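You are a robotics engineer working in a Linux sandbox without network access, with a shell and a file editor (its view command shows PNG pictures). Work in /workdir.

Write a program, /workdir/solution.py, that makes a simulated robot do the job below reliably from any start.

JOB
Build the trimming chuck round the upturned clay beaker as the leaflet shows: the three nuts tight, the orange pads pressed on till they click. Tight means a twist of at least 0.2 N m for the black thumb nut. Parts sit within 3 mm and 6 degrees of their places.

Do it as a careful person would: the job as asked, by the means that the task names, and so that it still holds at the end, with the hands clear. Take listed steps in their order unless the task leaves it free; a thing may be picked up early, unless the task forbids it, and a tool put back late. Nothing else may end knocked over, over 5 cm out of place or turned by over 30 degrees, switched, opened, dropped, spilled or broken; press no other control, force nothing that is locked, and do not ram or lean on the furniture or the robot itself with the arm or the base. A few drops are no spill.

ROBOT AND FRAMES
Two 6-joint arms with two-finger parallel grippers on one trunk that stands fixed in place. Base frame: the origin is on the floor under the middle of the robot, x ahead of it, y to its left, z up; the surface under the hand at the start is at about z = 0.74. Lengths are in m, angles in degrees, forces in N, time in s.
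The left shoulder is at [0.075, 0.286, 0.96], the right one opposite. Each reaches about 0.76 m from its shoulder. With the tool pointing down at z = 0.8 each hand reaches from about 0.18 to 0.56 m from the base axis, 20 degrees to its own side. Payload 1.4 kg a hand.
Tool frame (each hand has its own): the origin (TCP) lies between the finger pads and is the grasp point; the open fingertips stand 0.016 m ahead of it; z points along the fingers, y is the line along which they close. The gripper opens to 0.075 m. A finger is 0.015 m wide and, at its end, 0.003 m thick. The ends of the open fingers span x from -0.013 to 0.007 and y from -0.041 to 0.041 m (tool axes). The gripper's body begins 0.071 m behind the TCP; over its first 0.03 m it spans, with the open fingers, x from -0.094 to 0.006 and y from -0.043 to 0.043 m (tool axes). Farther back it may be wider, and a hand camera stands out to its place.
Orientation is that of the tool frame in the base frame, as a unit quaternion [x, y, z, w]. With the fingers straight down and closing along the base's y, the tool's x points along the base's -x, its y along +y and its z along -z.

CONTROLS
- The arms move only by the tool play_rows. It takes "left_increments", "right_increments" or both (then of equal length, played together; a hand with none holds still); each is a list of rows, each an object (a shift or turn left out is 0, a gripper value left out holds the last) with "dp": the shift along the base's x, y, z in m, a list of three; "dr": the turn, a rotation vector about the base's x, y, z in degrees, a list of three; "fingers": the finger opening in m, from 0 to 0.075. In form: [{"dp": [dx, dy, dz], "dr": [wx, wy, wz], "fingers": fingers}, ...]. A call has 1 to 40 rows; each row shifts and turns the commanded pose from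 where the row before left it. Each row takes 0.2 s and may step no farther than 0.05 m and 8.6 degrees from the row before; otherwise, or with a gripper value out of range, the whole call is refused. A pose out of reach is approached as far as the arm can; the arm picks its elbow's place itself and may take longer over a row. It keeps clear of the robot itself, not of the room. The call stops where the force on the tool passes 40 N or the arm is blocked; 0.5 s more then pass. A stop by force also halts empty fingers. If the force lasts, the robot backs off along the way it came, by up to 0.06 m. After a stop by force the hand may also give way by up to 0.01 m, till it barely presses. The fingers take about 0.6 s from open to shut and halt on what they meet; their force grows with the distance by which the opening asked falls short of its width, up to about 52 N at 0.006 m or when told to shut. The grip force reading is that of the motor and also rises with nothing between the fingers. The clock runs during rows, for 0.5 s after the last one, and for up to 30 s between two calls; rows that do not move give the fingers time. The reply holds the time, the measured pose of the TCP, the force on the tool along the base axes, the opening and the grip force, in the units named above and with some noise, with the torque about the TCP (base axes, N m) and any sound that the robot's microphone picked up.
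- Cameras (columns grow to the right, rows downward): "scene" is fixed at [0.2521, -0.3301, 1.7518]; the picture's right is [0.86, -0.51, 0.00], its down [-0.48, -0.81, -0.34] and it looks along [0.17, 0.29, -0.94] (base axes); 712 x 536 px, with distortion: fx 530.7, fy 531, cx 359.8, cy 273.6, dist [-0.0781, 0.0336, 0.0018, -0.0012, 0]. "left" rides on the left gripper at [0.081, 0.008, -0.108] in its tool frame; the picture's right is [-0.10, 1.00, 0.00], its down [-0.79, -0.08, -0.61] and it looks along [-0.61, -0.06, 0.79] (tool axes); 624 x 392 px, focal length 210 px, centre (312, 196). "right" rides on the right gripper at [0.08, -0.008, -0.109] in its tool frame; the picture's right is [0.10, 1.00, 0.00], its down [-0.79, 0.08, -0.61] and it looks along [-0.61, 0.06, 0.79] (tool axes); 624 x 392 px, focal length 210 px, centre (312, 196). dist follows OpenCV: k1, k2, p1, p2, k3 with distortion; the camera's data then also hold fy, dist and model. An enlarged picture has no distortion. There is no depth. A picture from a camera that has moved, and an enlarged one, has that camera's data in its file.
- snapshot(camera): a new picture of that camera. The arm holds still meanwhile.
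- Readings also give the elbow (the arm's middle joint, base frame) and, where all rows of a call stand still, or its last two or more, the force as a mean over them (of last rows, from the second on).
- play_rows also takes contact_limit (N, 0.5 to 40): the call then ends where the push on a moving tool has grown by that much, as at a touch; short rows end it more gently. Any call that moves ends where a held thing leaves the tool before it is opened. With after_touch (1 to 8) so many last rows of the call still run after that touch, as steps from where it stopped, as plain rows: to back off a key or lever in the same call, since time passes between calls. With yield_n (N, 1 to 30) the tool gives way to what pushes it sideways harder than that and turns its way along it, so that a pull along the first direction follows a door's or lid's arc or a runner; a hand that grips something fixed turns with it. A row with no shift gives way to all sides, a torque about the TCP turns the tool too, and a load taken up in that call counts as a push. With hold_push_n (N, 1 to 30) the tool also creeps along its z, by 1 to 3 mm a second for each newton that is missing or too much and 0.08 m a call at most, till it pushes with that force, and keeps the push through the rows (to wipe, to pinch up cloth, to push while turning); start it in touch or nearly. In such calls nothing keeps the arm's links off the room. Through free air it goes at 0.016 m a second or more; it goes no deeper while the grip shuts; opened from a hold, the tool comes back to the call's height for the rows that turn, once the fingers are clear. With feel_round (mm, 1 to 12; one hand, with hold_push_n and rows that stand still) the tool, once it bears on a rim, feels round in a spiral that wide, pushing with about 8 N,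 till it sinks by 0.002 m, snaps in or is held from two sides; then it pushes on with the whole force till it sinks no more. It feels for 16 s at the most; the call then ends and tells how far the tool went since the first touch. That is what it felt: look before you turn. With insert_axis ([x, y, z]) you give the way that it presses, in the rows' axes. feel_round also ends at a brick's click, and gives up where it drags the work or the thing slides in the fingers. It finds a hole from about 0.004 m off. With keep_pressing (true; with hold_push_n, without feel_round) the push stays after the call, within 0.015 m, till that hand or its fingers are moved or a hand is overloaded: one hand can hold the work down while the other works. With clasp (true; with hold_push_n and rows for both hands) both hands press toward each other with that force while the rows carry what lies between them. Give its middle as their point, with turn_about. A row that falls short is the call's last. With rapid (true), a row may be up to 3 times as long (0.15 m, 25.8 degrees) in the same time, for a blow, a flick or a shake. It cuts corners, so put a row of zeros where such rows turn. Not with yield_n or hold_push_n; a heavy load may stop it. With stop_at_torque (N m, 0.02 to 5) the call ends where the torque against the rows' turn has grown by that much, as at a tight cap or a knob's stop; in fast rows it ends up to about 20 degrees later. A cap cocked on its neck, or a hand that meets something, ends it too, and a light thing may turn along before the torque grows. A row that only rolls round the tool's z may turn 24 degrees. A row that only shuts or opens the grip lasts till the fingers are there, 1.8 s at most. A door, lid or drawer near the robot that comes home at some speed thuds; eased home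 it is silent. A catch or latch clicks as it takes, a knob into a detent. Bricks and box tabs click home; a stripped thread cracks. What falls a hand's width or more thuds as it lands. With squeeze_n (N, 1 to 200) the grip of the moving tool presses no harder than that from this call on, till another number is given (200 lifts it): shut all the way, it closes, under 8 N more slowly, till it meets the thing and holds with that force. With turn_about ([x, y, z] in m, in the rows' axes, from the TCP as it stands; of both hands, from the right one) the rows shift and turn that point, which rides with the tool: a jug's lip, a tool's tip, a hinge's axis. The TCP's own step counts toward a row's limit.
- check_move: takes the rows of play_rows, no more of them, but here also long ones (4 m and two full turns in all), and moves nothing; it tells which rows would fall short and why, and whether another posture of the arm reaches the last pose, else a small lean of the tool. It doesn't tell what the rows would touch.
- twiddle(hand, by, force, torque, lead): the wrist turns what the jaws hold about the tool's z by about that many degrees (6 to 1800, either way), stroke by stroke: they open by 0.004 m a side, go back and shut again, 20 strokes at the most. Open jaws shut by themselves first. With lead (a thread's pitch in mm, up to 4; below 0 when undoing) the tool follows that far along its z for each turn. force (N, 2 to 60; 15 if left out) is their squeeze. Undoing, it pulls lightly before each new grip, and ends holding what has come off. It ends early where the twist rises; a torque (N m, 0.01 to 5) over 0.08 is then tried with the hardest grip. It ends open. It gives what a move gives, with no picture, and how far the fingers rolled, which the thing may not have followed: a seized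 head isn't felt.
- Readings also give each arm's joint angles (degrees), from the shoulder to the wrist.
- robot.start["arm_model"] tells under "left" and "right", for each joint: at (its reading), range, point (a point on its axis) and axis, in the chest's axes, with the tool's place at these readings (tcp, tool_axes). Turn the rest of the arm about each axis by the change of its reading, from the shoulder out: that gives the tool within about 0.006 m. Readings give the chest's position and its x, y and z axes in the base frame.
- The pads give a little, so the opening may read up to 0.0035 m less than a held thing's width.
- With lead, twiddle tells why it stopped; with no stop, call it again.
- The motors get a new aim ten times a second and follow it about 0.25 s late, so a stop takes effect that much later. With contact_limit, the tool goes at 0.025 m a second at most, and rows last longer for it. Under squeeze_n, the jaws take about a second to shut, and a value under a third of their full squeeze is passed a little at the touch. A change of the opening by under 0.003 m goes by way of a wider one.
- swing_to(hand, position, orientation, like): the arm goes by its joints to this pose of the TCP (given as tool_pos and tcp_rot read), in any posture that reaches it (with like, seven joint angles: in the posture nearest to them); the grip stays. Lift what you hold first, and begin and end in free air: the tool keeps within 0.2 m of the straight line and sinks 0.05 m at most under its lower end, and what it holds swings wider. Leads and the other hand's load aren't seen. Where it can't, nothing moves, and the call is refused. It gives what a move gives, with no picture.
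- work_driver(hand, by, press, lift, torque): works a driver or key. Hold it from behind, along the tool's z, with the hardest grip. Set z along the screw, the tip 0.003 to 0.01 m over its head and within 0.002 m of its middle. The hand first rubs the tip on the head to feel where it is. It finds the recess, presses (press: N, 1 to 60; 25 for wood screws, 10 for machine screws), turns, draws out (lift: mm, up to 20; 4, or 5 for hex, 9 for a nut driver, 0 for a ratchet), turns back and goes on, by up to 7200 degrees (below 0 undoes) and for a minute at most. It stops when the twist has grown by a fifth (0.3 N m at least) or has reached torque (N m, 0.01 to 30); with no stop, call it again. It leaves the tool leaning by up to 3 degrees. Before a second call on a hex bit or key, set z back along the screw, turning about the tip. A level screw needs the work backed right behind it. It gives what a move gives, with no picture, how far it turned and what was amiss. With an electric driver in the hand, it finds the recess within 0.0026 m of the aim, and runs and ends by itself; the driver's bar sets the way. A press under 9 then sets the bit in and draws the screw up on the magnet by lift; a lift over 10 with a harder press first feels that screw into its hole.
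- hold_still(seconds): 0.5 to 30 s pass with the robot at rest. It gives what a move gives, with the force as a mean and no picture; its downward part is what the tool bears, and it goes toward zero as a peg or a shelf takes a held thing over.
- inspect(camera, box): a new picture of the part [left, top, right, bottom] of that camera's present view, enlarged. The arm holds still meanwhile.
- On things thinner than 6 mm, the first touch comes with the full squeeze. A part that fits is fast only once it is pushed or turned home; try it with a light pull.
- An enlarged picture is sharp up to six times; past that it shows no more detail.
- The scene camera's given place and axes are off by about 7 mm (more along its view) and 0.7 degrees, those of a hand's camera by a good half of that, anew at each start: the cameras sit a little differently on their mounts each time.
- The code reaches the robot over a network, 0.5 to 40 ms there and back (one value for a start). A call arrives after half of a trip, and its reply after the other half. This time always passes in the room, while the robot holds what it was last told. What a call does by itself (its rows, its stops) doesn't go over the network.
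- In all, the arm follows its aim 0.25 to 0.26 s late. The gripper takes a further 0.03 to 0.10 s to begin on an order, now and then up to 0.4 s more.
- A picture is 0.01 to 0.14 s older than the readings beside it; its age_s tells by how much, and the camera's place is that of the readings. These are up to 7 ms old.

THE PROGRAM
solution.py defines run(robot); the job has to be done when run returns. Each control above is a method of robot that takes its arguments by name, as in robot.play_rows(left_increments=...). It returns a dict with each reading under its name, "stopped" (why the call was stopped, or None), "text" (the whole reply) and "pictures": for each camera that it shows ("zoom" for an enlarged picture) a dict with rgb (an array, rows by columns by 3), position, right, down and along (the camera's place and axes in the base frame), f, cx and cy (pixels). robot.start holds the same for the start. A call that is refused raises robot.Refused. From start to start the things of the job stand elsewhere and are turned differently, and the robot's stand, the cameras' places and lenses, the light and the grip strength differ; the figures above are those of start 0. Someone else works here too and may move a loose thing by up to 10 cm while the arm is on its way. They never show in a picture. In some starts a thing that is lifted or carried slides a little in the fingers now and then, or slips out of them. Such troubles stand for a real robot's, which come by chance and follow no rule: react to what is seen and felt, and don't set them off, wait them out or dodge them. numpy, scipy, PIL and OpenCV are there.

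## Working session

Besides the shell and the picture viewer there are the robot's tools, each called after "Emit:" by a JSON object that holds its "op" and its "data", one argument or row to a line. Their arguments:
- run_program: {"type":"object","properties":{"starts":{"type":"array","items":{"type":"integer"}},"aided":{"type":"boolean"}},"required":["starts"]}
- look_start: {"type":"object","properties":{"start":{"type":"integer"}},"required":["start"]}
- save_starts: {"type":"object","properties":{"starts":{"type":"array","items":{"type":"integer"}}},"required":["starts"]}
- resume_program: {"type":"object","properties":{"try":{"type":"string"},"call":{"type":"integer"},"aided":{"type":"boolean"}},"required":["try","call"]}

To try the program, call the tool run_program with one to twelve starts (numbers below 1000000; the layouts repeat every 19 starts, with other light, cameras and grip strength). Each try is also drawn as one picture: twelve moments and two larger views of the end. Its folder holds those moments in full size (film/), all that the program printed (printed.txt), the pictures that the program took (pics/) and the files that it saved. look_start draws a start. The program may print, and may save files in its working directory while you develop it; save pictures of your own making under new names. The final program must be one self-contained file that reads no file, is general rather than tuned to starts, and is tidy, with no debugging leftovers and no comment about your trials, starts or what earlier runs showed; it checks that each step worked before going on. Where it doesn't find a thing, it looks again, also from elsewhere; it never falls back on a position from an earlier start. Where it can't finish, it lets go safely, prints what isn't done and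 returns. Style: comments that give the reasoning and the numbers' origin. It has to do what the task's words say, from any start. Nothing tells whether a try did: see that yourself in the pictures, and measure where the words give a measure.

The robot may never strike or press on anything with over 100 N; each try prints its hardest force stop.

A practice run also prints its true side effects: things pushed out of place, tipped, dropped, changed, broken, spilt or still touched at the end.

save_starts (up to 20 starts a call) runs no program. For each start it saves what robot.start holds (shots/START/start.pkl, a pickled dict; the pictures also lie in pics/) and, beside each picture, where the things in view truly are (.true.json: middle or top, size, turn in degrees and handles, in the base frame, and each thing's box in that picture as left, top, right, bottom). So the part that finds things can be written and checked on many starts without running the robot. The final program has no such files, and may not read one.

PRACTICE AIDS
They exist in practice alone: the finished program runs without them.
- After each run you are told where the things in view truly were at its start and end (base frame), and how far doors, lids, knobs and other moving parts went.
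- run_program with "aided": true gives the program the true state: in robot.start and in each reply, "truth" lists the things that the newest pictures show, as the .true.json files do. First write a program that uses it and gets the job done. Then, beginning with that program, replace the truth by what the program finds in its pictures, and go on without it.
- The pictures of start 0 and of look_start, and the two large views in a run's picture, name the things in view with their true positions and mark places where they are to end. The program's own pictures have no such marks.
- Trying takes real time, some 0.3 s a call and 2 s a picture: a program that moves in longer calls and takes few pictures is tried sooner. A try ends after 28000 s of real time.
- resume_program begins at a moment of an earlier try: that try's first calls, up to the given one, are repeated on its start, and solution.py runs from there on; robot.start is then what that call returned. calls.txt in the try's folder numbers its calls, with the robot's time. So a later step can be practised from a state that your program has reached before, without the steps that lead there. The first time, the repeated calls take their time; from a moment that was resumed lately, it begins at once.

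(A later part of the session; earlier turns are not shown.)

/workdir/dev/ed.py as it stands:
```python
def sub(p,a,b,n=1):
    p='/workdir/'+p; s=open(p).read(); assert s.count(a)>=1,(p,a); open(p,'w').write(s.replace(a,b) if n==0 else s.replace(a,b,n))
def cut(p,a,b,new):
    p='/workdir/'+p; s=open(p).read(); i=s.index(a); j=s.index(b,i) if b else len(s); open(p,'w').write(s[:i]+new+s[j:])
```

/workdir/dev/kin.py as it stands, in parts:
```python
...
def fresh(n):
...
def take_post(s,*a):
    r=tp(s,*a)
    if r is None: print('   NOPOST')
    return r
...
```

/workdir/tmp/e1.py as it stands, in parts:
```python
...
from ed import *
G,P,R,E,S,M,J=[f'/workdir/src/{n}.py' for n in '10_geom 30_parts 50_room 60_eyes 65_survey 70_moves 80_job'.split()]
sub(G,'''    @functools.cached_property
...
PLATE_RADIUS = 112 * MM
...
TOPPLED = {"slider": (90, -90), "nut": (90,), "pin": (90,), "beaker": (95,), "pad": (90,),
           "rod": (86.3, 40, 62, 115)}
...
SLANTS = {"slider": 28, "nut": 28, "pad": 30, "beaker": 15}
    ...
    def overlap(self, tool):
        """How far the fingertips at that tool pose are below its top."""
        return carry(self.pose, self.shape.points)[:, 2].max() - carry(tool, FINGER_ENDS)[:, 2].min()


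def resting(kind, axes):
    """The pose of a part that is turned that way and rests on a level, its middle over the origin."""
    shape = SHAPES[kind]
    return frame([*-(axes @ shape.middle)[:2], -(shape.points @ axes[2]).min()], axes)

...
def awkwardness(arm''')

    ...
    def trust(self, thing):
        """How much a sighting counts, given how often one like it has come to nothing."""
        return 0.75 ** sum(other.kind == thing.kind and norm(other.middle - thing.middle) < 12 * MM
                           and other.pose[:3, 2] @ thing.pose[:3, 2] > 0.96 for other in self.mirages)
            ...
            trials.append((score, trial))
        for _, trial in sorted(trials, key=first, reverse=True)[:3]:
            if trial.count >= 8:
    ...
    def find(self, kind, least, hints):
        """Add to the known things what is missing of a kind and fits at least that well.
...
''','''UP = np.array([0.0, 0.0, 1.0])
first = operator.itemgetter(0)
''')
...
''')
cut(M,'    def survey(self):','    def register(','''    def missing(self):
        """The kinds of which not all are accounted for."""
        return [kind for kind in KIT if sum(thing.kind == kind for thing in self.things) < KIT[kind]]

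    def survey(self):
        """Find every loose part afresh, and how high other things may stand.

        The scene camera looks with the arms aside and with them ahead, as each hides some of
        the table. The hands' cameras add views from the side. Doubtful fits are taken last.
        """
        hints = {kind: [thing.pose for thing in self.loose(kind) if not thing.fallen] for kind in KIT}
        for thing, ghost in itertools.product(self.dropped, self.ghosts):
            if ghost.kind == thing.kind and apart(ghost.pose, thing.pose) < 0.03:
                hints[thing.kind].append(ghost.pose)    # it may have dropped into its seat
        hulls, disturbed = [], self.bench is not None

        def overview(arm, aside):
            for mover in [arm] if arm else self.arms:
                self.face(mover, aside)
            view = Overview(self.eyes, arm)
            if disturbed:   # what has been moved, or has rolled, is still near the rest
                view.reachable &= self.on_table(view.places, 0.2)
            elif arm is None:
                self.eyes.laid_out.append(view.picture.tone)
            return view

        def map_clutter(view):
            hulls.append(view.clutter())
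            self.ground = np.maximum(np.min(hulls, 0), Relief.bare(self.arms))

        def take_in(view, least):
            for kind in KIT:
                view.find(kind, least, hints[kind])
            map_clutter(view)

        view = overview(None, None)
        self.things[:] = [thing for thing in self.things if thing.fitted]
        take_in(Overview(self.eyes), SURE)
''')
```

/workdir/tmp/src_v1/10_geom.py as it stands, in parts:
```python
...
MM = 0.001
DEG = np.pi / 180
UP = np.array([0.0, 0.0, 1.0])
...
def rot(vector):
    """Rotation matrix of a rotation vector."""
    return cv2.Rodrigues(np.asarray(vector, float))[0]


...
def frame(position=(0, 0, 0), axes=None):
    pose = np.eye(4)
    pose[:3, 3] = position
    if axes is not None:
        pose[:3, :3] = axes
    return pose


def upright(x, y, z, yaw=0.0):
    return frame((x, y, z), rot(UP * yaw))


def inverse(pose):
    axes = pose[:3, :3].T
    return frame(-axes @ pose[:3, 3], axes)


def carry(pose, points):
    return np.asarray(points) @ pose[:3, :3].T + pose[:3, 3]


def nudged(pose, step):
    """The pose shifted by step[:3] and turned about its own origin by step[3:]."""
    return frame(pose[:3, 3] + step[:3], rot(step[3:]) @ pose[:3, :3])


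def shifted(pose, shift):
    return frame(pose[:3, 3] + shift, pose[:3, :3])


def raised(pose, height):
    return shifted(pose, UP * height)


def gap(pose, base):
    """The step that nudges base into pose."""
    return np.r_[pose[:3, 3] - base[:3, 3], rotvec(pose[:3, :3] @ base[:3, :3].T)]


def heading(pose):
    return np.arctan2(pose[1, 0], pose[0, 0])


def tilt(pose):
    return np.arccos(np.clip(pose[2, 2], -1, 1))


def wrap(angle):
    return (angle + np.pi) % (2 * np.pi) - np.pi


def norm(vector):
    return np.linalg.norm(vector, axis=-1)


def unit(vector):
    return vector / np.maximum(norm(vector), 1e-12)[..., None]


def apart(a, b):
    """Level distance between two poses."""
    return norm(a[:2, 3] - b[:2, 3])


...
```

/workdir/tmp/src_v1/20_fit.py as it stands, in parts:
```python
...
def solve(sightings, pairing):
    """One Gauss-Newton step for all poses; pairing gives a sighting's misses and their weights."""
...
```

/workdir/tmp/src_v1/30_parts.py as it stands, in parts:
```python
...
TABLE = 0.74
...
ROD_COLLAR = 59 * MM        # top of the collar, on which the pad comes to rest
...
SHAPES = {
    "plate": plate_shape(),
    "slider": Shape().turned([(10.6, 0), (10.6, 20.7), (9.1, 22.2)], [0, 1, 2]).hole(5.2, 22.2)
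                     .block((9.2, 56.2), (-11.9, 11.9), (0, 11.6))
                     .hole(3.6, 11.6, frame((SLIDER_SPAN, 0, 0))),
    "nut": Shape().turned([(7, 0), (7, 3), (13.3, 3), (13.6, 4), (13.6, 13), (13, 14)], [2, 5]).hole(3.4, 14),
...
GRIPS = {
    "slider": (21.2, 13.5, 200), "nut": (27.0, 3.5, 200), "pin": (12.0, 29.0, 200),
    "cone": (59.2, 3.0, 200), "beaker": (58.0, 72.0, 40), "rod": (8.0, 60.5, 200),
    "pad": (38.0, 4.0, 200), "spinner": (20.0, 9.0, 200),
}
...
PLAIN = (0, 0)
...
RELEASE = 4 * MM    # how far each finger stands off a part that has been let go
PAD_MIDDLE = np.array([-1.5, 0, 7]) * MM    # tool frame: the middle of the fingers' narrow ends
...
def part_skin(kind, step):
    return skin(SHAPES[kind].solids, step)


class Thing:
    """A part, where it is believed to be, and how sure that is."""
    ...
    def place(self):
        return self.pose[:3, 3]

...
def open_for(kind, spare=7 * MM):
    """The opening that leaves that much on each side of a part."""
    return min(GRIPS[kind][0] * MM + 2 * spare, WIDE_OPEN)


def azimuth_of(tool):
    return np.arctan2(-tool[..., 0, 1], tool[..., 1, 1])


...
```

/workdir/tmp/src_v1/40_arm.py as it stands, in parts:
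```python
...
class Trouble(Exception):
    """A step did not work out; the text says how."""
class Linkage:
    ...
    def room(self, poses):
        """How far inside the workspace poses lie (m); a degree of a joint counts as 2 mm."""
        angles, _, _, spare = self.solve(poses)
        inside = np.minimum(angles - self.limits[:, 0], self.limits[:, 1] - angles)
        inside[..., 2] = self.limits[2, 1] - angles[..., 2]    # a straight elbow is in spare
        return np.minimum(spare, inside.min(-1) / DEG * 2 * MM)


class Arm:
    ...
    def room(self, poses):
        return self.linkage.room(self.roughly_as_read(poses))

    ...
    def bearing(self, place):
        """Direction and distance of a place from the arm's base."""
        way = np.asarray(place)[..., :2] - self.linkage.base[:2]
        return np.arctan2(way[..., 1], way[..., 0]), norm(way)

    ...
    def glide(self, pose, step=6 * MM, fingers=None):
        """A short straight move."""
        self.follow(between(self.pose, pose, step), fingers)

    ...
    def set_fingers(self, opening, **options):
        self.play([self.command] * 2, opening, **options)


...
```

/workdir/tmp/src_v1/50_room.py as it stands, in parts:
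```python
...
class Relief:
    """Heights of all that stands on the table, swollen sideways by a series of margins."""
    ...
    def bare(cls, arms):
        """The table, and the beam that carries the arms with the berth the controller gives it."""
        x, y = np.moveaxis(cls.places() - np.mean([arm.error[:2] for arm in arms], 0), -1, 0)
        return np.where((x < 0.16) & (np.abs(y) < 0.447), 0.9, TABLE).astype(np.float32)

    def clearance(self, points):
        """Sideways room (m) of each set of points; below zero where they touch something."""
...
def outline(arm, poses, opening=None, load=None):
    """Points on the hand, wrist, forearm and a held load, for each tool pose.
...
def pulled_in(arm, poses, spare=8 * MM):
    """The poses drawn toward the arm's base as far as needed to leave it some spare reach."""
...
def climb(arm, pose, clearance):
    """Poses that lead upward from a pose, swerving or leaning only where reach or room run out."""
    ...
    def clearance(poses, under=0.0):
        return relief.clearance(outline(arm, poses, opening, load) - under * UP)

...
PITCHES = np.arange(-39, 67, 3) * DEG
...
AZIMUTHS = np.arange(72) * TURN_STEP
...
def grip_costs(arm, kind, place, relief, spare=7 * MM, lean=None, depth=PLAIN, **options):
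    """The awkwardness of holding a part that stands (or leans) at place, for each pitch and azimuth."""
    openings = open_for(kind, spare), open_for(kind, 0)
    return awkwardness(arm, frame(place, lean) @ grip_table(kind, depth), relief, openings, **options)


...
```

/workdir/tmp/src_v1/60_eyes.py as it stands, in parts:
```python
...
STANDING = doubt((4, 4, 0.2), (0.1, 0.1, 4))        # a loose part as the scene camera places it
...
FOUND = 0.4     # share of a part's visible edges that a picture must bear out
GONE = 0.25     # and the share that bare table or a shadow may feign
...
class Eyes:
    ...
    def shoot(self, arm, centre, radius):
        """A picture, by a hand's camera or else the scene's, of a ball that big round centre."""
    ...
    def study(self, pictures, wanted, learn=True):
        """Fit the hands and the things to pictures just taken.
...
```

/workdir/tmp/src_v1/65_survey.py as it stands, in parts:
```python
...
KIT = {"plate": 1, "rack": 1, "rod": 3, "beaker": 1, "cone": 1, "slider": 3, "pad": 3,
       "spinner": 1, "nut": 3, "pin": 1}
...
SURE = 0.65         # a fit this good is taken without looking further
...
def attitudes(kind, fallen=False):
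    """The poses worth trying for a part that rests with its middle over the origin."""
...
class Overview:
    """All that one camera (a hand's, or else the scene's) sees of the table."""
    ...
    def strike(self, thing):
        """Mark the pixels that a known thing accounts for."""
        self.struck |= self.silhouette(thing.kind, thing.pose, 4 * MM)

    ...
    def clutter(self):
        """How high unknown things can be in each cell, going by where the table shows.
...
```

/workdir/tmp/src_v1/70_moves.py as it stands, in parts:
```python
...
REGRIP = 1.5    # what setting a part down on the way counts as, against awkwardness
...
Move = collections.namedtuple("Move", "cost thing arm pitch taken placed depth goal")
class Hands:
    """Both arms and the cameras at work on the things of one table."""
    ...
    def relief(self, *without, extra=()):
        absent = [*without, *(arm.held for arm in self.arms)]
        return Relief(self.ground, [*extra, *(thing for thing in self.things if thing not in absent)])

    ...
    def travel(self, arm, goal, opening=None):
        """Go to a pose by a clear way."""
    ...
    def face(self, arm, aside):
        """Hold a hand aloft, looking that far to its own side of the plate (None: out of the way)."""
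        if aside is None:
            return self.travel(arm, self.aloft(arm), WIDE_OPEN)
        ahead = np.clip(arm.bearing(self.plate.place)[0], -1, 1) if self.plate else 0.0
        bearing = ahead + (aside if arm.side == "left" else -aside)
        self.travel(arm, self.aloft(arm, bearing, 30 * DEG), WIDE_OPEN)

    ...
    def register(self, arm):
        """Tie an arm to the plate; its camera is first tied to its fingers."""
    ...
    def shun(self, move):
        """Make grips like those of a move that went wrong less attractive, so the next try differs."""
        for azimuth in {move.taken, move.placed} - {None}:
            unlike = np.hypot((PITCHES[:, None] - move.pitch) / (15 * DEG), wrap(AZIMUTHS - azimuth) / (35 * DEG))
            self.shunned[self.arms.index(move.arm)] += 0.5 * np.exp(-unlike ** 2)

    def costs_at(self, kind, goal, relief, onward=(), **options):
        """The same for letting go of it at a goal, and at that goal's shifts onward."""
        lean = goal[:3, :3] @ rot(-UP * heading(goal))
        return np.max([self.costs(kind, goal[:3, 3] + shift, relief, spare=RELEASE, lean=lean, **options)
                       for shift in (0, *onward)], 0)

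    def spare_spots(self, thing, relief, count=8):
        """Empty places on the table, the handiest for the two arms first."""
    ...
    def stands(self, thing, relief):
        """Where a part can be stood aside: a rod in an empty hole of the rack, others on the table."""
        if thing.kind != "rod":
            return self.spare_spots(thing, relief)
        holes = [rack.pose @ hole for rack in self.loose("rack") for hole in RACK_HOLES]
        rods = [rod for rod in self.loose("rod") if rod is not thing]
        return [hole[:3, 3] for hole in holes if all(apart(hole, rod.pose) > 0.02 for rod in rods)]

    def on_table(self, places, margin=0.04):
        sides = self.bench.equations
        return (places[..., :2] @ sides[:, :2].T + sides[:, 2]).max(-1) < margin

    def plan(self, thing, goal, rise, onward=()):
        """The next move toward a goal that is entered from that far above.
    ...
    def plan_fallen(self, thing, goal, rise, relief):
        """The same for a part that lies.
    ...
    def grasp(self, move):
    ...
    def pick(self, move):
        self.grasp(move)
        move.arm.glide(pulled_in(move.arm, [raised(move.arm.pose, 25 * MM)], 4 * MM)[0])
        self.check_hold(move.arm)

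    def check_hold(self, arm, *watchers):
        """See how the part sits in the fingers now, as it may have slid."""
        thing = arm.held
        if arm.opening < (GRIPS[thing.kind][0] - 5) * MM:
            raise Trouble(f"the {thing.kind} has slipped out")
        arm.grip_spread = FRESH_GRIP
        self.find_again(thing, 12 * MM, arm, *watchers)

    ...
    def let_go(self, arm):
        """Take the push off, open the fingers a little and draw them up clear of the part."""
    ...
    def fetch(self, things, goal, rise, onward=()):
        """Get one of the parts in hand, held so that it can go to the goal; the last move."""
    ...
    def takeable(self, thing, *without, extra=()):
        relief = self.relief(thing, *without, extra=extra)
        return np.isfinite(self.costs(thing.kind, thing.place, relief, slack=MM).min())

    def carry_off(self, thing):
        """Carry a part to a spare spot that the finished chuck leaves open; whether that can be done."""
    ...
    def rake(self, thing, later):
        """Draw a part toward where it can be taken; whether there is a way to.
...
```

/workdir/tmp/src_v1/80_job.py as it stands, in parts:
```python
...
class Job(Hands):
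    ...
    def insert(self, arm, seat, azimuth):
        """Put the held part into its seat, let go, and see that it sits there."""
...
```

```bash
cd /workdir; python - <<'EOF'
s=open('tmp/e1.py').read()
s=s.replace("f'/workdir/src/{n}.py'","f'src/{n}.py'").replace("key=first","key=by_score").replace("first = operator.itemgetter(0)","by_score = operator.itemgetter(0)     # sorting key for tuples that begin with a score")
i=s.index("cut(M,'    def survey(self):'")
s=s[:i]+r"""
cut(M,'    def survey(self):','    def register(','''    def missing(self):
        \"\"\"The kinds of which not all are accounted for.\"\"\"
        return [kind for kind in KIT if sum(thing.kind == kind for thing in self.things) < KIT[kind]]

    def survey(self):
        \"\"\"Find every loose part afresh, and how high other things may stand.

        The scene camera looks with the arms aside and with them ahead, as each hides some of
        the table. The hands' cameras add views from the side. Doubtful fits are taken last.
        \"\"\"
        def overview(arm=None):
            view = Overview(self.eyes, arm)
            if disturbed:   # what has been moved, or has rolled, is still near the rest
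                view.reachable &= self.on_table(view.places, 0.2)
            elif arm is None:
                self.eyes.laid_out.append(view.picture.tone)
            return view

        def map_clutter(view):
            hulls.append(view.clutter())
            self.ground = np.maximum(np.min(hulls, 0), Relief.bare(self.arms))

        def take_in(arm, least):
            view = overview(arm)
            for kind in self.missing():
                view.find(kind, least, hints[kind])
            map_clutter(view)

        self.face_both(None)
        hulls, disturbed = [], self.bench is not None
        hints = {kind: [thing.pose for thing in self.loose(kind) if not thing.fallen] for kind in KIT}
        for thing, ghost in itertools.product(self.dropped, self.ghosts):
            if ghost.kind == thing.kind and apart(ghost.pose, thing.pose) < 0.03:
                hints[thing.kind].append(ghost.pose)    # it may have dropped into its seat
        self.things[:] = [thing for thing in self.things if thing.fitted]
        take_in(None, SURE)
        self.face_both(0.0)
        take_in(None, SURE)
        registered = [arm for arm in self.arms if self.register(arm)]
        for arm in registered:
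            take_in(arm, SURE)
            self.face(arm, 40 * DEG)
            take_in(arm, SURE)
        for least in (0.55, FOUND):
            for aside in (None, 0.0):
                if disturbed and self.missing():
                    self.face_both(aside)
                    view = overview()
                    self.hunt(view, least + 0.1)
                    map_clutter(view)
            for aside, arm in itertools.product((20 * DEG, -20 * DEG, None), self.arms):
                if self.missing():
                    self.face(arm, aside)
                    take_in(arm if arm in registered and aside else None, least)
        if not disturbed:   # between the parts as they were laid out there is surely table
            self.bench = ConvexHull([thing.place[:2] for thing in self.things], qhull_options="QJ")

    def hunt(self, view, least):
        \"\"\"Seek what is missing, however it may lie, wherever the scene camera shows something new.

        From above alone, lying and leaning look much alike, so a hand's camera has the last word.
        \"\"\"
        def quality(thing, learn=False):
            weight = self.eyes.trust(thing) * (1 if thing.spread is STANDING else 0.88)
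            self.things.append(thing)
            share = self.eyes.study(pictures, [thing], learn)[thing] or 0
            self.things.pop()
            return share * weight

        leads = [(*lead, kind) for kind in self.missing() if kind in GRIPS for lead in view.leads(kind)]
        for promise, picture, poses, kind in sorted(leads, key=by_score, reverse=True)[:5]:
            centre = carry(poses[0], SHAPES[kind].middle)
            taken = any(norm(thing.middle - centre) < 12 * MM for thing in self.things)
            if promise < GONE or taken or kind not in self.missing():
                continue
            near, far = sorted(self.arms, key=lambda arm: arm.bearing(centre)[1])
            arm = self.take_post(far, centre, far.pose) or self.take_post(near, centre, near.pose)
            pictures = [picture, self.eyes.shoot(arm, centre, SHAPES[kind].reach + 25 * MM)]
            thing = max((Thing(kind, pose, spread) for pose in poses for spread in (STANDING, TUMBLED)),
                        key=quality)
            loose = thing.spread is TUMBLED  # DEV
            if quality(thing, learn=True) > least:
                self.things.append(thing)
                view.strike(thing)
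            print("  hunted", kind, thing in self.things, "loose" * loose, np.round(thing.middle, 3), round(tilt(thing.pose) / DEG), round(np.arctan2(thing.pose[1, 2], thing.pose[0, 2]) / DEG), round(self.eyes.last[1][thing] or 0, 2))  # DEV

    def check_table(self):
        \"\"\"Notice if a loose part has been moved, before an arm can run into it.\"\"\"
        for thing in self.things:
            if not thing.fitted and thing.kind != "rod" and self.eyes.in_view(thing.middle, thing.shape.reach):
                picture = self.eyes.shoot(None, thing.middle, thing.shape.reach + 10 * MM)
                share = self.eyes.study([picture], [thing], learn=False)[thing]
                if share is not None and share < GONE and thing.watched:
                    raise Trouble(f"the {thing.kind} has been moved")
                thing.watched |= (share or 0) > SURE

''')
sub(M,'''    def anchor(self):''','''    def face_both(self, aside):
        for arm in self.arms:
            self.face(arm, aside)

    def anchor(self):''')
sub(M,'''            for arm in self.arms:
                self.face(arm, aside)
            Overview(self.eyes).find''','''            self.face_both(aside)
            Overview(self.eyes).find''')
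sub(J,'''        for arm in self.arms:
            self.face(arm, 20 * DEG)
''','''        self.face_both(20 * DEG)
''')
sub(J,'''            for arm in job.arms:
                job.face(arm, None)
''','''            job.face_both(None)
''')
sub(J,"                    self.shunned[:] = 0\n","                    self.failed.clear()\n")
sub(J,"self.shun(self.last_move)","self.failed.append(self.last_move)")
cut(M,'    def costs(self, kind','    def costs_at(','''    def dislike(self, pitch, azimuth):
        \"\"\"By arm: the extra cost of grips like those that went wrong, so that the next try differs.\"\"\"
        extra = np.zeros((len(self.arms), *np.broadcast(pitch, azimuth).shape))
        for move in self.failed:
            for used in {move.taken, move.placed} - {None}:
                unlike = np.hypot((pitch - move.pitch) / (15 * DEG), wrap(azimuth - used) / (35 * DEG))
                extra[self.arms.index(move.arm)] += 0.5 * np.exp(-unlike ** 2)
        return extra

    def costs(self, kind, place, relief, **options):
        \"\"\"The awkwardness of holding a part at a place, by arm, pitch and azimuth.\"\"\"
        costs = [grip_costs(arm, kind, place, relief, **options) for arm in self.arms]
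        return costs + self.dislike(PITCHES[:, None], AZIMUTHS)

    def tool_costs(self, kind, tools, relief, spare=7 * MM, **options):
        \"\"\"The same by arm for any tool poses.\"\"\"
        openings = open_for(kind, spare), open_for(kind, 0)
        return np.array([awkwardness(arm, tools, relief, openings, **options) for arm in self.arms])

''')
sub(M,'''        if thing.fallen:
            return self.plan_fallen(thing, goal, rise, relief)
''','''        if thing.fallen:
            ends = [thing.pose]
            if kind == "pin":   # it is the same either way up
                ends.append(thing.pose @ frame(UP * thing.shape.height, rot([np.pi, 0, 0])))
            move, thing.pose = min(((self.plan_fallen(thing, pose, goal, rise, relief), pose) for pose in ends),
                                   key=lambda plan: plan[0].cost)
            return move
''')
cut(M,'    def plan_fallen(','        self.travel(arm, pulled_in(arm, [grip(clear','''    def plan_fallen(self, thing, pose, goal, rise, relief):
        \"\"\"The same for a part that lies at pose.

        Taken with the fingers leaning toward its foot, it can be tipped upright without the hand
        getting level. Where no such grip is to be had, it is first laid down anew in the open.
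        \"\"\"
        kind, hinge, lying = thing.kind, unit(np.cross(UP, pose[:3, 2])), TOPPLED[thing.kind][0]
        grips, held = fallen_grips(kind, pose)
        pitches, azimuths, depths = zip(*grips)
        here = self.tool_costs(kind, pose @ held, relief, 6 * MM)
        here += self.dislike(np.array(pitches), np.array(azimuths))
        spins = np.array([upright(0, 0, 0, azimuth) for azimuth in AZIMUTHS[::2]])
        targets = [] if kind in SLANTS else [(goal, 0)]
        targets += [(frame(place), SLANTS.get(kind, 0)) for place in self.stands(thing, relief)[:4]]
        targets += [(frame(place), lying) for place in self.spare_spots(thing, relief, 4)]
        moves, onward = [Move(np.inf, thing, *[None] * 6)], np.full_like(here, np.inf)
        for target, slant in targets:
            poses = target @ spins @ resting(kind, rot(hinge * (slant * DEG - tilt(pose))) @ pose[:3, :3])
            tools = poses @ held[:, None]
            if target is goal:
                there = self.tool_costs(kind, tools, relief, RELEASE, rise=rise)
                there[:, [depth != PLAIN for depth in depths]] = np.inf
            else:
                there = self.tool_costs(kind, tools, relief, rise=35 * MM, slack=2 * MM) + REGRIP
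            if slant == lying:
                there += (there + onward[..., None]).min((0, 1))
            else:
                onward = np.minimum(onward, there.min(2))
            total = here[..., None] + there
            arm, grip, spin = np.unravel_index(total.argmin(), total.shape)
            moves.append(Move(total.min(), thing, self.arms[arm], pitches[grip], azimuths[grip],
                              None if slant else azimuth_of(tools[grip, spin]), depths[grip],
                              goal if target is goal else poses[spin]))
        return min(moves, key=by_score)

    def straddle(self, arm, thing, azimuth, pitch, depth=PLAIN, spare=7 * MM):
        \"\"\"Bring the open fingers down on both sides of a part, looking at each stage.\"\"\"
        def grip(height=0.0):
            return raised(hold(thing.kind, thing.pose, azimuth, pitch, depth), height)

        hold = fallen_grip if thing.fallen else grip_pose
        clear = thing.overlap(grip())
''')
sub(M,"carry(arm.grip, [0, 0, (tips + 4) * MM])","carry(arm.grip, UP * (tips + move.depth[0] + 4) * MM)")
cut(M,'    def pick(self, move):','    def check_hold(','''    def pick(self, move):
        arm, thing = move.arm, move.thing
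        self.grasp(move)
        # What has rolled under the rim of the plate has to be drawn out before it is lifted.
        points = carry(thing.pose, thing.shape.points) - self.plate.place
        inmost = points[norm(points[:, :2]).argmin()]
        under = PLATE_RADIUS + 3 * MM - norm(inmost[:2])
        if under > 0 and inmost[2] < -15 * MM:
            arm.glide(shifted(arm.pose, unit(inmost * [1, 1, 0]) * under + 2 * MM * UP))
        arm.glide(pulled_in(arm, [raised(arm.pose, 25 * MM)], 4 * MM)[0])
        self.check_hold(arm)

''')
sub(M,'''        arm.set_fingers(open_for(thing.kind, RELEASE), squeeze_n=200)
''','''        under_collar = thing.kind == "rod" and carry(inverse(arm.grip), PAD_MIDDLE)[2] < ROD_COLLAR
        arm.set_fingers(open_for(thing.kind, RELEASE + 3.5 * MM * under_collar), squeeze_n=200)
''')
sub(M,'''        clear = thing.shape.height - GRIPS[thing.kind][1] * MM + 12 * MM
        arm.glide(pulled_in(arm, [raised(arm.pose, clear)], 3 * MM)[0])
''','''        arm.glide(pulled_in(arm, [raised(arm.pose, thing.overlap(arm.pose) + 12 * MM)], 3 * MM)[0])
''')
sub(M,'''        self.let_go(arm)
        thing.pose, thing.spread = nudged(pose, gap(thing.pose, pose) * [1, 1, 0, 0, 0, 1]), STANDING
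''','''        self.let_go(arm)
        pose = nudged(pose, gap(thing.pose, pose) * [1, 1, 0, 0, 0, 1])
        if tilt(pose) < 45 * DEG:   # from a slant it has dropped onto its foot
            pose = frame([*pose[:2, 3], TABLE], rot(np.cross(pose[:3, 2], UP) / np.sinc(tilt(pose) / np.pi))
                         @ pose[:3, :3])
        thing.pose, thing.spread = pose, STANDING
''')
sub(M,"elif move.thing.fallen or self.takeable(move.thing):","elif self.takeable(move.thing):")
sub(M,'''        return np.isfinite(self.costs(thing.kind, thing.place, relief, slack=MM).min())
''','''        if thing.fallen:
            tools = thing.pose @ fallen_grips(thing.kind, thing.pose)[1]
            return np.isfinite(self.tool_costs(thing.kind, tools, relief, 6 * MM)).any()
        return np.isfinite(self.costs(thing.kind, thing.place, relief, slack=MM)).any()
''')
sub(M,'''            if not (self.carry_off(thing) or self.rake(thing, later) or any(
                    self.takeable(thing, other) and self.carry_off(other) for other in neighbours)):
                break
''','''            moved = not thing.fallen and (self.carry_off(thing) or self.rake(thing, later))
            if not (moved or any(self.takeable(thing, other) and self.carry_off(other) for other in neighbours)):
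                break
''')
sub(J,'''        if thing is None:
            move = self.fetch(things, seat.goal''','''        if thing is None:
            # What has fallen goes first, before it can roll on or get in the way.
            strays = [thing for thing in things if thing.fallen or thing.place[2] > TABLE + 10 * MM]
            move = self.fetch(strays or things, seat.goal''')
"""
open('tmp/e1.py','w').write(s)
EOF
sed -i 's/\\"\\"\\"/"""/g' tmp/e1.py; python tmp/e1.py && python dev/build.py tmp/b.py; grep -n "key=lambda move: move.cost\|key=lambda way\|key=lambda fit\|key=lambda pair" src/*.py; cat dev/kin.py
```

```text
tmp/b.py 2576 lines
long 1422 111
long 1461 112
long 1816 111
long 1899 112
long 2116 112
long 2118 113
long 2143 113
long 2146 111
long 2280 111
long 2408 111
unused attr force 771
undefined []
src/60_eyes.py:75:        best = max(fits, key=lambda fit: fit.share)
src/70_moves.py:351:        return min(moves, key=lambda move: move.cost)
src/70_moves.py:495:            move = min((self.plan(thing, goal, rise, onward) for thing in things), key=lambda move: move.cost)
src/70_moves.py:536:        move = min(moves, key=lambda move: move.cost, default=None)
src/70_moves.py:576:        for then, angle, shifts in sorted(self.rake_ways(thing, later), key=lambda way: way[0]) if rakes else ():
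"""offline kinematic run of the planner from saved survey states"""
import sys,io,contextlib,traceback; sys.path.insert(0,'/workdir/dev')
from h import *
class Dummy: Refused=KeyError
def fresh(n):
    class U(pickle.Unpickler):
        def persistent_load(s,i): return None
    old,_=U(open(f'/workdir/tmp/sv_{n}.pkl','rb')).load()
    r=Dummy(); r.start=pickle.load(open(f'/workdir/shots/{n}/start.pkl','rb'))
    H=Job(r)
    for a,b in zip(H.arms,old.arms): a.__dict__.update({k:v for k,v in b.__dict__.items() if k not in('robot','linkage')})
    for t in old.things:
        u=Thing(t.kind,t.pose,t.spread); u.fitted=t.fitted; H.things.append(u)
        if t.kind=='plate': H.plate=u
    if n=='16': H.loose('nut')[2].pose=upright(.55,.12,TABLE)
    H.ground=old.ground; H.bench=old.bench; H.eyes.scene=old.eyes.scene
    H.survey=H.anchor=lambda *a,**k:None
    H.ground=np.maximum(np.where(old.ground==np.float32(.915),TABLE,old.ground),Relief.bare(H.arms)); H.lay_out()
    return H
STAT={}
def play(s,commands,fingers=None,**o):
    for c in commands:
        if s.linkage.room(c)<-1*MM:
            print('   SHORT',s.side,c[:3,3],s.linkage.room(c)); s.command=s.reading; return False
        s.note(c); s.command=c
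    STAT['rows']=STAT.get('rows',0)+len(commands)
    if fingers is not None:
        if fingers>0: s.opening=fingers
        else:
            t=min(HH.things,key=lambda t:norm(carry(t.pose,UP*(GRIPS.get(t.kind,[0,999])[1]+8)*MM)-s.pose[:3,3])) if s.held is None else s.held
            s.opening=GRIPS[t.kind][0]*MM if sys._getframe(1).f_code.co_name=='set_fingers' else 0.0
    return True
Arm.play=play
def look(s,wanted,centre,radius,*arms):
    for a in s.arms:
        if a.held: a.held.pose=a.pose@a.grip
    return True
Hands.look=look
def lower(s,arm,pose,azimuth,end,**k):
    ok=arm.reach_for([s.holding(arm,pose,azimuth,0)]); arm.heard_click=True
    if not ok: raise Trouble('short lowering')
    return 0.0
Hands.lower=lower
def tighten(s,seat):
    arm,pitch,az=s.strokes(seat.thing)
    print('   strokes',arm.side,round(pitch/DEG),round((az[0]-az[-1])/DEG))
    s.straddle(arm,seat.thing,az[-1],pitch,spare=RELEASE); s.rise_from(arm,seat.thing)
Job.tighten=tighten
tp=Hands.take_post
def take_post(s,*a):
    r=tp(s,*a)
    if r is None: print('   NOPOST')
    return r
Hands.take_post=take_post
Hands.check_table=Job.inspect=lambda s: None
def fail(s,*a): raise SystemError
Job.free_hands=fail
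def runit(n):
    global HH
    HH=H=fresh(n)
    if os.environ.get('FALL'):
        rng=np.random.default_rng(int(n)+int(os.environ['FALL']))
        for kind in FALLEN:
            t=H.loose(kind)[0]; rel=H.relief(t)
            for _ in range(300):
                p=shifted(attitudes(kind,True)[rng.integers(36)],[*(t.place[:2]+rng.normal(0,.04,2)),TABLE])
                if rel.clearance((carry(p,part_skin(kind,5*MM))+MM*UP)[None])[0]>6*MM: break
            t.pose=p
    out=io.StringIO(); t=time.time(); STAT.clear()
    with contextlib.redirect_stdout(out):
        try: H.build()
        except SystemError: pass
        except Exception: traceback.print_exc(file=out)
    L=[l for l in out.getvalue().split('\n') if not l.startswith(('   at','   final','   lowered','   press','   bear'))]
    open(f'/workdir/tmp/kin_{n}.txt','w').write('\n'.join(L))
    P=[l.split() for l in L if l.startswith('plan')]
    print(n,'done',sum(s.done for s in H.seats),'carries',len(P),'rows',STAT.get('rows'),'nopost',sum('NOPOST' in l for l in L),'strokes',[int(l.split()[-1]) for l in L if 'strokes' in l],f'{time.time()-t:.0f}s',[l[:130] for l in L if l.startswith(('!!','   SHORT','push')) or 'Error' in l],flush=True)
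    return H
if __name__=='__main__':
    for n in sys.argv[1:]: runit(n)
```

```bash
cd /workdir; python - <<'EOF'
import sys; sys.path.insert(0,'/workdir/dev')
from ed import *
M='src/70_moves.py'
sub(M,'''            pose = frame([*pose[:2, 3], TABLE], rot(np.cross(pose[:3, 2], UP) / np.sinc(tilt(pose) / np.pi))
                         @ pose[:3, :3])
''','''            pose = upright(*pose[:2, 3], TABLE, heading(pose))
''')
sub(M,"if under > 0 and inmost[2] < -15 * MM:","if thing.fallen and under > 0 and inmost[2] < -15 * MM:")
sub(M,"key=lambda move: move.cost","key=by_score",0)
sub(M,"key=lambda way: way[0]","key=by_score",0)
sub('dev/kin.py','''            t=min(HH.things,key=lambda t:norm(carry(t.pose,UP*(GRIPS.get(t.kind,[0,999])[1]+8)*MM)-s.pose[:3,3])) if s.held is None else s.held''','''            t=HH.last_move.thing if s.held is None else s.held''')
cut('dev/kin.py',"    if os.environ.get('FALL'):","    out=io.StringIO()","")
EOF
cat > dev/kf.py <<'EOF'
"""offline: topple one part with the earlier steps built, see whether fetch gets it"""
from kin import *
import kin
def trial(n,kind,seed):
    H=kin.HH=fresh(n); rng=np.random.default_rng(seed*100+int(n))
    seats=[s for s in H.seats if s.kind==kind]; seat=seats[rng.integers(len(seats))]
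    for s in H.seats[:H.seats.index(seat)]:
        t=H.loose(s.kind)[0]; t.pose=s.ghost.pose; t.fitted=True; s.thing=t; s.done=True
    t=H.loose(kind)[0]; rel=H.relief(t)
    for _ in range(500):
        u=rng.uniform(0,.8); c=t.place[:2]*(1-u)+seat.ghost.place[:2]*u
        roll=TOPPLED[kind][rng.integers(2) if kind=='slider' else 0]
        p=shifted(attitudes(kind,roll)[rng.integers(36)],[*(c+rng.normal(0,.025,2)),TABLE])
        if rel.clearance((carry(p,part_skin(kind,5*MM))+MM*UP)[None])[0]>=0: break
    t.pose=p; out=io.StringIO(); t0=time.time(); ok='OK  '
    with contextlib.redirect_stdout(out):
        try: H.fetch([t],seat.goal,seat.depth+15*MM)
        except Trouble as e: ok='FAIL '+str(e)
    L=[' '.join(l.split()[1:7]+[l[l.index('('):l.index(')')+1]]) if l.startswith('plan') else l for l in out.getvalue().split('\n') if l]
    mid=carry(p,t.shape.middle)
    print(n,kind,ok,f'{time.time()-t0:.0f}s',mid[:2],'r',round(min(a.bearing(mid)[1] for a in H.arms),2),'rim',round(norm(mid[:2]-H.plate.place[:2])-.112,3),L,flush=True)
if __name__=='__main__':
    for n in sys.argv[3:]:
        for kind in sys.argv[1].split(','): trial(n,kind,int(sys.argv[2]))
EOF
cd dev; export OMP_NUM_THREADS=1; (python kf.py rod,pin,beaker,slider,nut 1 1 2 3 4 5 > ../tmp/o1.txt 2>&1 &  python kf.py rod,pin,beaker,slider,nut 1 6 7 8 9 11 > ../tmp/o2.txt 2>&1; wait); cat ../tmp/o1.txt ../tmp/o2.txt | cut -c1-260
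```

```text
1 rod OK   7s [ 0.52 -0.27] r 0.46 rim 0.061 ['rod 9.03 right 15 60 None (-56, 0)', 'rod 4.81 left -15 -90 -60 (0, 0)', '   at [ 0. 23.] 0.0 lag [0. 0. 0.]', '   lowered 0.0 [0. 0. 0.]', '   at [ 0. -0.] 0.0 lag [0. 0. 0.]', '   final rod for the rack [ 0. -1.
1 pin OK   10s [ 0.56 -0.26] r 0.5 rim 0.043 ['pin 8.61 right 15 -70 None (0, 0)', 'pin 3.71 right -27 90 30 (0, 0)']
1 beaker OK   2s [ 0.55 -0.33] r 0.49 rim 0.11 ['beaker 6.5 right -3 -100 None (0, 0)', 'beaker 1.16 right 27 45 20 (0, 0)']
1 slider OK   7s [0.53 0.11] r 0.51 rim 0.106 ['pad 1.06 left 21 10 -40 (0, 0)', 'slider 7.31 left 15 20 None (0, 0)', 'slider 3.64 left -9 -40 None (0, 0)', 'slider 4.7 right 12 -15 70 (0, 0)', 'slider 2.23 right 33 -25 40 (0, 0)']
1 nut FAIL the nut is where no hand can take it 1s [0.69 0.03] r 0.68 rim 0.07 []
2 rod OK   3s [ 0.47 -0.26] r 0.41 rim 0.051 ['rod 5.18 right -9 -40 -36 (0, 0)']
2 pin OK   10s [ 0.49 -0.29] r 0.43 rim 0.072 ['pin 8.7 right 9 -80 None (-24, 0)', 'pin 4.01 left -27 -110 -26 (0, 0)']
2 beaker OK   2s [ 0.55 -0.44] r 0.51 rim 0.2 ['beaker 6.67 right 39 -80 None (0, 0)', 'beaker 1.31 right 27 45 20 (0, 0)']
2 slider OK   2s [ 0.42 -0.03] r 0.45 rim 0.068 ['slider 7.46 right 9 -10 None (0, 0)', 'slider 3.72 right -9 40 None (0, 0)', 'slider 0.97 right 21 40 35 (0, 0)']
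2 nut OK   2s [ 0.42 -0.06] r 0.43 rim 0.058 ['nut 3.66 left 51 -40 None (0, 0)', 'nut 1.73 right 21 50 0 (0, 0)']
3 rod OK   5s [ 0.53 -0.31] r 0.47 rim 0.094 ['rod 7.97 right 15 -40 None (0, 0)', 'rod 4.41 right -9 60 -27 (0, 0)']
3 pin OK   11s [ 0.43 -0.18] r 0.39 rim 0.022 ['pin 12.44 right -15 -70 None (0, 0)', 'pin 3.85 right -27 100 33 (0, 0)']
3 beaker OK   2s [ 0.34 -0.33] r 0.28 rim 0.192 ['beaker 4.92 right -27 -70 None (0, 0)', 'beaker 1.01 right 24 50 20 (0, 0)']
3 slider FAIL the slider is where no hand can take it 1s [0.61 0.06] r 0.6 rim 0.071 []
3 nut OK   6s [ 0.35 -0.06] r 0.38 rim 0.095 ['pad 0.36 left 12 -75 -45 (0, 0)', 'nut 3.75 right -9 20 None (0, 0)', 'nut 1.69 right 15 40 30 (0, 0)']
4 rod OK   3s [ 0.43 -0.3 ] r 0.37 rim 0.034 ['rod 5.63 right 33 0 -84 (0, 0)']
4 pin OK   10s [ 0.31 -0.26] r 0.26 rim 0.051 ['pin 7.57 right 15 -30 None (0, 0)', 'pin 3.71 right -27 80 6 (0, 0)']
4 beaker OK   2s [ 0.56 -0.37] r 0.51 rim 0.136 ['beaker 5.95 right 39 -30 None (0, 0)', 'beaker 0.07 right 12 50 20 (0, 0)']
4 slider OK   1s [0.38 0.02] r 0.42 rim 0.071 ['slider 3.86 left 51 -10 None (0, 0)', 'slider 0.77 right 12 25 60 (0, 0)']
4 nut OK   3s [0.5  0.01] r 0.53 rim 0.066 ['nut 7.89 left 15 -30 None (0, 0)', 'nut 3.65 left -9 -40 None (0, 0)', 'nut 1.25 right 12 45 10 (0, 0)']
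5 rod OK   3s [ 0.46 -0.25] r 0.41 rim 0.03 ['rod 6.9 right -9 -20 90 (0, 0)']
5 pin OK   9s [ 0.46 -0.34] r 0.4 rim 0.124 ['pin 7.34 right 15 0 None (0, 0)', 'pin 3.72 right -27 80 30 (0, 0)']
5 beaker FAIL the right arm was stopped on its way 1s [ 0.6  -0.31] r 0.54 rim 0.097 ['beaker 8.34 right -9 -100 None (0, 0)', '   SHORT right [ 0.59 -0.34  0.83] -0.0018190759510594567']
5 slider OK   3s [0.52 0.09] r 0.51 rim 0.092 ['slider 4.89 left 45 -30 None (0, 0)', 'slider 3.61 left 12 -85 5 (0, 0)', 'slider 1.37 right 21 5 45 (0, 0)']
5 nut FAIL the nut is where no hand can take it 1s [ 0.41 -0.03] r 0.44 rim 0.018 []
6 rod OK   3s [ 0.38 -0.31] r 0.32 rim 0.135 ['rod 3.79 right -9 0 24 (0, 0)']
6 pin OK   5s [ 0.52 -0.4 ] r 0.47 rim 0.119 ['pin 5.09 right -33 -110 24 (0, 0)']
6 beaker OK   2s [ 0.41 -0.34] r 0.35 rim 0.127 ['beaker 5.23 right -21 -80 None (0, 0)', 'beaker 1.3 right 27 45 15 (0, 0)']
6 slider OK   4s [ 0.34 -0.07] r 0.37 rim 0.155 ['slider 5.34 left 27 -20 None (0, 0)', 'slider 3.32 left 12 -120 -35 (0, 0)', 'slider 0.79 right 12 35 55 (0, 0)']
6 nut OK   2s [0.35 0.02] r 0.4 rim 0.193 ['nut 3.88 right 51 80 None (0, 0)', 'nut 1.25 right 12 45 10 (0, 0)']
7 rod FAIL the right arm finds no clear way 4s [ 0.49 -0.34] r 0.43 rim 0.059 ['rod 6.68 right 39 -40 -120 (-30, 0)', '   at [ 0. 23.] 0.0 lag [0. 0. 0.]', '   lowered 0.0 [0. 0. 0.]', '   at [ 0. -0.] 0.0 lag [0. 0. 0.]', '   final rod for the rack [ 0. -1.] 
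7 pin OK   5s [ 0.36 -0.33] r 0.31 rim 0.103 ['pin 5.72 right 51 -30 100 (-24, 0)', 'pin 0.14 right 12 45 25 (0, 0)']
7 beaker OK   2s [ 0.42 -0.34] r 0.36 rim 0.082 ['beaker 6.35 right -3 80 None (0, 0)', 'beaker 0.22 right 12 40 15 (0, 0)']
7 slider OK   1s [0.53 0.07] r 0.53 rim 0.128 ['slider 4.42 left 51 -80 None (0, 0)', 'slider 0.62 right 18 35 15 (0, 0)']
7 nut OK   1s [ 0.33 -0.15] r 0.32 rim 0.067 ['nut 5.64 right -15 -70 None (0, 0)', 'nut 2.35 right 27 40 15 (0, 0)']
8 rod OK   3s [ 0.54 -0.27] r 0.48 rim 0.034 ['rod 7.38 right 21 30 -91 (0, 0)']
8 pin FAIL the right arm finds no clear way 6s [ 0.58 -0.25] r 0.52 rim 0.032 ['pin 7.92 right 39 70 130 (0, 0)', 'pin 0.11 right 12 45 20 (0, 0)']
8 beaker OK   2s [ 0.65 -0.34] r 0.59 rim 0.15 ['beaker 5.98 right 45 -50 None (0, 0)', 'beaker 0.16 right 12 50 20 (0, 0)']
8 slider OK   1s [0.61 0.02] r 0.61 rim 0.075 ['slider 3.84 left 45 -40 None (0, 0)', 'slider 0.66 right 15 55 35 (0, 0)']
8 nut OK   2s [0.3  0.04] r 0.35 rim 0.149 ['nut 6.41 left -9 -160 None (0, 0)', 'nut 2.24 right 24 45 15 (0, 0)']
9 rod OK   6s [ 0.45 -0.32] r 0.39 rim 0.042 ['rod 11.26 right 9 100 None (-30, 0)', 'rod 4.02 right -9 40 44 (0, 0)']
9 pin FAIL the pin is where no hand can take it 5s [ 0.53 -0.29] r 0.47 rim 0.011 []
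9 beaker OK   3s [ 0.52 -0.38] r 0.47 rim 0.095 ['beaker 7.78 right 15 20 None (0, 0)', 'beaker 4.33 right -9 40 None (0, 0)', 'beaker 0.1 right 12 45 15 (0, 0)']
9 slider OK   2s [0.54 0.03] r 0.55 rim 0.093 ['slider 9.28 left 15 50 None (0, 0)', 'slider 3.64 left -9 -40 None (0, 0)', 'slider 0.31 right 12 25 40 (0, 0)']
9 nut OK   2s [ 0.41 -0.02] r 0.45 rim 0.069 ['nut 4.98 right 39 90 None (0, 0)', 'nut 0.85 right 12 45 5 (0, 0)']
11 rod OK   3s [ 0.49 -0.32] r 0.43 rim 0.053 ['rod 5.32 right -3 -40 -31 (0, 0)']
11 pin OK   5s [ 0.41 -0.33] r 0.35 rim 0.086 ['pin 5.84 right 51 -10 110 (0, 0)', 'pin 0.11 right 12 45 15 (0, 0)']
11 beaker OK   2s [ 0.58 -0.51] r 0.56 rim 0.238 ['beaker 5.72 right 33 -10 None (0, 0)', 'beaker 0.14 right 12 45 15 (0, 0)']
11 slider OK   1s [0.48 0.05] r 0.49 rim 0.104 ['slider 3.66 left 51 -20 None (0, 0)', 'slider 0.75 right 12 90 -20 (0, 0)']
11 nut OK   2s [ 0.38 -0.02] r 0.43 rim 0.087 ['nut 5.03 right -9 -40 None (0, 0)', 'nut 1.25 right 12 45 25 (0, 0)']
```

```bash
cd /workdir; cd dev; cat > ../tmp/q.py <<'EOF'
import sys; sys.path.insert(0,'/workdir/dev')
from kf import *
import lib
tr=Hands.travel
def travel(s,arm,goal,opening=None):
    try: tr(s,arm,goal,opening)
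    except Trouble:
        E=sys.stderr; rel=s.relief(); w=max(arm.opening,opening or 0)
        def d(p): return f"pos {p[:3,3]} az {azimuth_of(p)/DEG:.0f} pitch {np.arctan2(-p[2,0],-p[2,2])/DEG:.0f} room {arm.room(p)/MM:.0f} clear {rel.clearance(outline(arm,[p],w))[0]/MM:.0f} {rel.clearance(outline(arm,[p],w)-15*MM*UP)[0]/MM:.0f} q {arm.linkage.solve(p)[0]/DEG}"
        print('FROM',d(arm.pose),'\nTO',d(goal),arm.held,arm.linkage.limits.T/DEG,file=E)
        for i,p in enumerate(climb(arm,arm.pose,lambda P:rel.clearance(outline(arm,P,w)))):
            if i%4==0: print('  ',d(p),file=E)
        raise
Hands.travel=travel
trial('7','rod',1); trial('8','pin',1)
EOF
python ../tmp/q.py 2>&1 | cut -c1-200
```

```text
FROM pos [ 0.44 -0.53  0.84] az -120 pitch -47 room 25 clear 26 6 q [-49.64  64.54  57.95  77.53  46.2   62.24] 
TO pos [ 0.44 -0.52  0.86] az -25 pitch 21 room 105 clear 26 26 q [-29.61  31.62  91.94  35.51  88.35  -4.31] None [[-148.  -88.    2.  -88.    2. -118.]
 [ 173.  118.  175.   88.  178.  118.]]
   pos [ 0.44 -0.53  0.86] az -120 pitch -47 room 21 clear 26 26 q [-49.64  63.12  57.2   79.7   46.2   62.24]
   pos [ 0.43 -0.52  0.91] az -120 pitch -47 room 8 clear 26 26 q [-49.74  56.2   57.94  85.97  46.24  62.11]
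   pos [ 0.43 -0.49  0.96] az -120 pitch -41 room 9 clear 26 26 q [-46.9   43.25  66.24  84.84  50.84  67.97]
   pos [ 0.41 -0.46  1.  ] az -120 pitch -32 room 9 clear 26 26 q [-43.33  31.48  72.14  84.68  58.67  74.34]
   pos [ 0.39 -0.44  1.02] az -120 pitch -29 room 5 clear 26 26 q [-42.24  23.5   77.    86.29  61.43  76.03]
   pos [ 0.39 -0.42  1.03] az -120 pitch -32 room 7 clear 26 26 q [-39.86  19.29  81.53  85.36  58.24  78.38]
   pos [ 0.41 -0.39  1.06] az -120 pitch -38 room 6 clear 26 26 q [-36.7   18.08  80.81  86.38  52.01  81.48]
   pos [ 0.42 -0.36  1.08] az -120 pitch -44 room 7 clear 26 26 q [-33.21  16.78  80.4   85.95  45.79  85.51]
   pos [ 0.44 -0.33  1.13] az -120 pitch -56 room 8 clear 26 26 q [-29.93  17.2   76.29  86.41  33.7   90.12]
   pos [ 0.44 -0.31  1.18] az -120 pitch -65 room 10 clear 26 26 q [-27.97  14.54  74.71  86.36  24.78  94.84]
7 rod FAIL the right arm finds no clear way 5s [ 0.49 -0.34] r 0.43 rim 0.059 ['rod 6.68 right 39 -40 -120 (-30, 0)', '   at [ 0. 23.] 0.0 lag [0. 0. 0.]', '   lowered 0.0 [0. 0. 0.]', '   at [ 0. -0.
FROM pos [0.34 0.01 0.81] az 130 pitch -51 room 14 clear 26 6 q [ 67.12  71.41  55.28  82.67 133.78 -50.87] 
TO pos [ 0.35 -0.    0.83] az 45 pitch 12 room 94 clear 26 26 q [45.95 36.26 91.02 40.72 90.2   0.93] None [[-148.  -88.    2.  -88.    2. -118.]
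 [ 173.  118.  175.   88.  178.  118.]]
   pos [0.34 0.01 0.83] az 130 pitch -51 room 11 clear 26 26 q [ 67.12  69.56  55.41  84.39 133.78 -50.87]
   pos [ 0.34 -0.01  0.87] az 130 pitch -51 room 10 clear 26 26 q [ 66.07  58.74  65.32  84.41 134.28 -52.15]
   pos [ 0.34 -0.04  0.92] az 130 pitch -51 room 8 clear 26 26 q [ 64.53  47.84  74.16  85.13 135.   -54.07]
   pos [ 0.34 -0.06  0.97] az 130 pitch -42 room 8 clear 26 26 q [ 61.53  35.18  78.03  85.06 128.5  -62.05]
   pos [ 0.36 -0.09  1.01] az 130 pitch -33 room 7 clear 26 26 q [ 54.4   26.93  77.03  85.2  121.84 -72.99]
   pos [ 0.37 -0.12  1.02] az 130 pitch -33 room 10 clear 26 26 q [ 50.91  21.97  81.32  83.71 122.33 -77.06]
   pos [ 0.38 -0.14  1.04] az 130 pitch -39 room 9 clear 26 26 q [ 48.09  19.45  82.47  84.56 128.55 -79.65]
   pos [ 0.41 -0.17  1.08] az 130 pitch -48 room 7 clear 26 26 q [ 44.73  18.25  81.07  85.89 137.79 -82.96]
   pos [ 0.43 -0.2   1.13] az 130 pitch -60 room 9 clear 26 26 q [ 41.12  16.9   79.5   85.51 149.99 -87.79]
   pos [ 0.43 -0.23  1.17] az 130 pitch -66 room 12 clear 26 26 q [ 38.08  12.08  78.62  84.97 155.93 -94.74]
8 pin FAIL the right arm finds no clear way 7s [ 0.58 -0.25] r 0.52 rim 0.032 ['pin 7.92 right 39 70 130 (0, 0)', 'pin 0.11 right 12 45 20 (0, 0)']
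```

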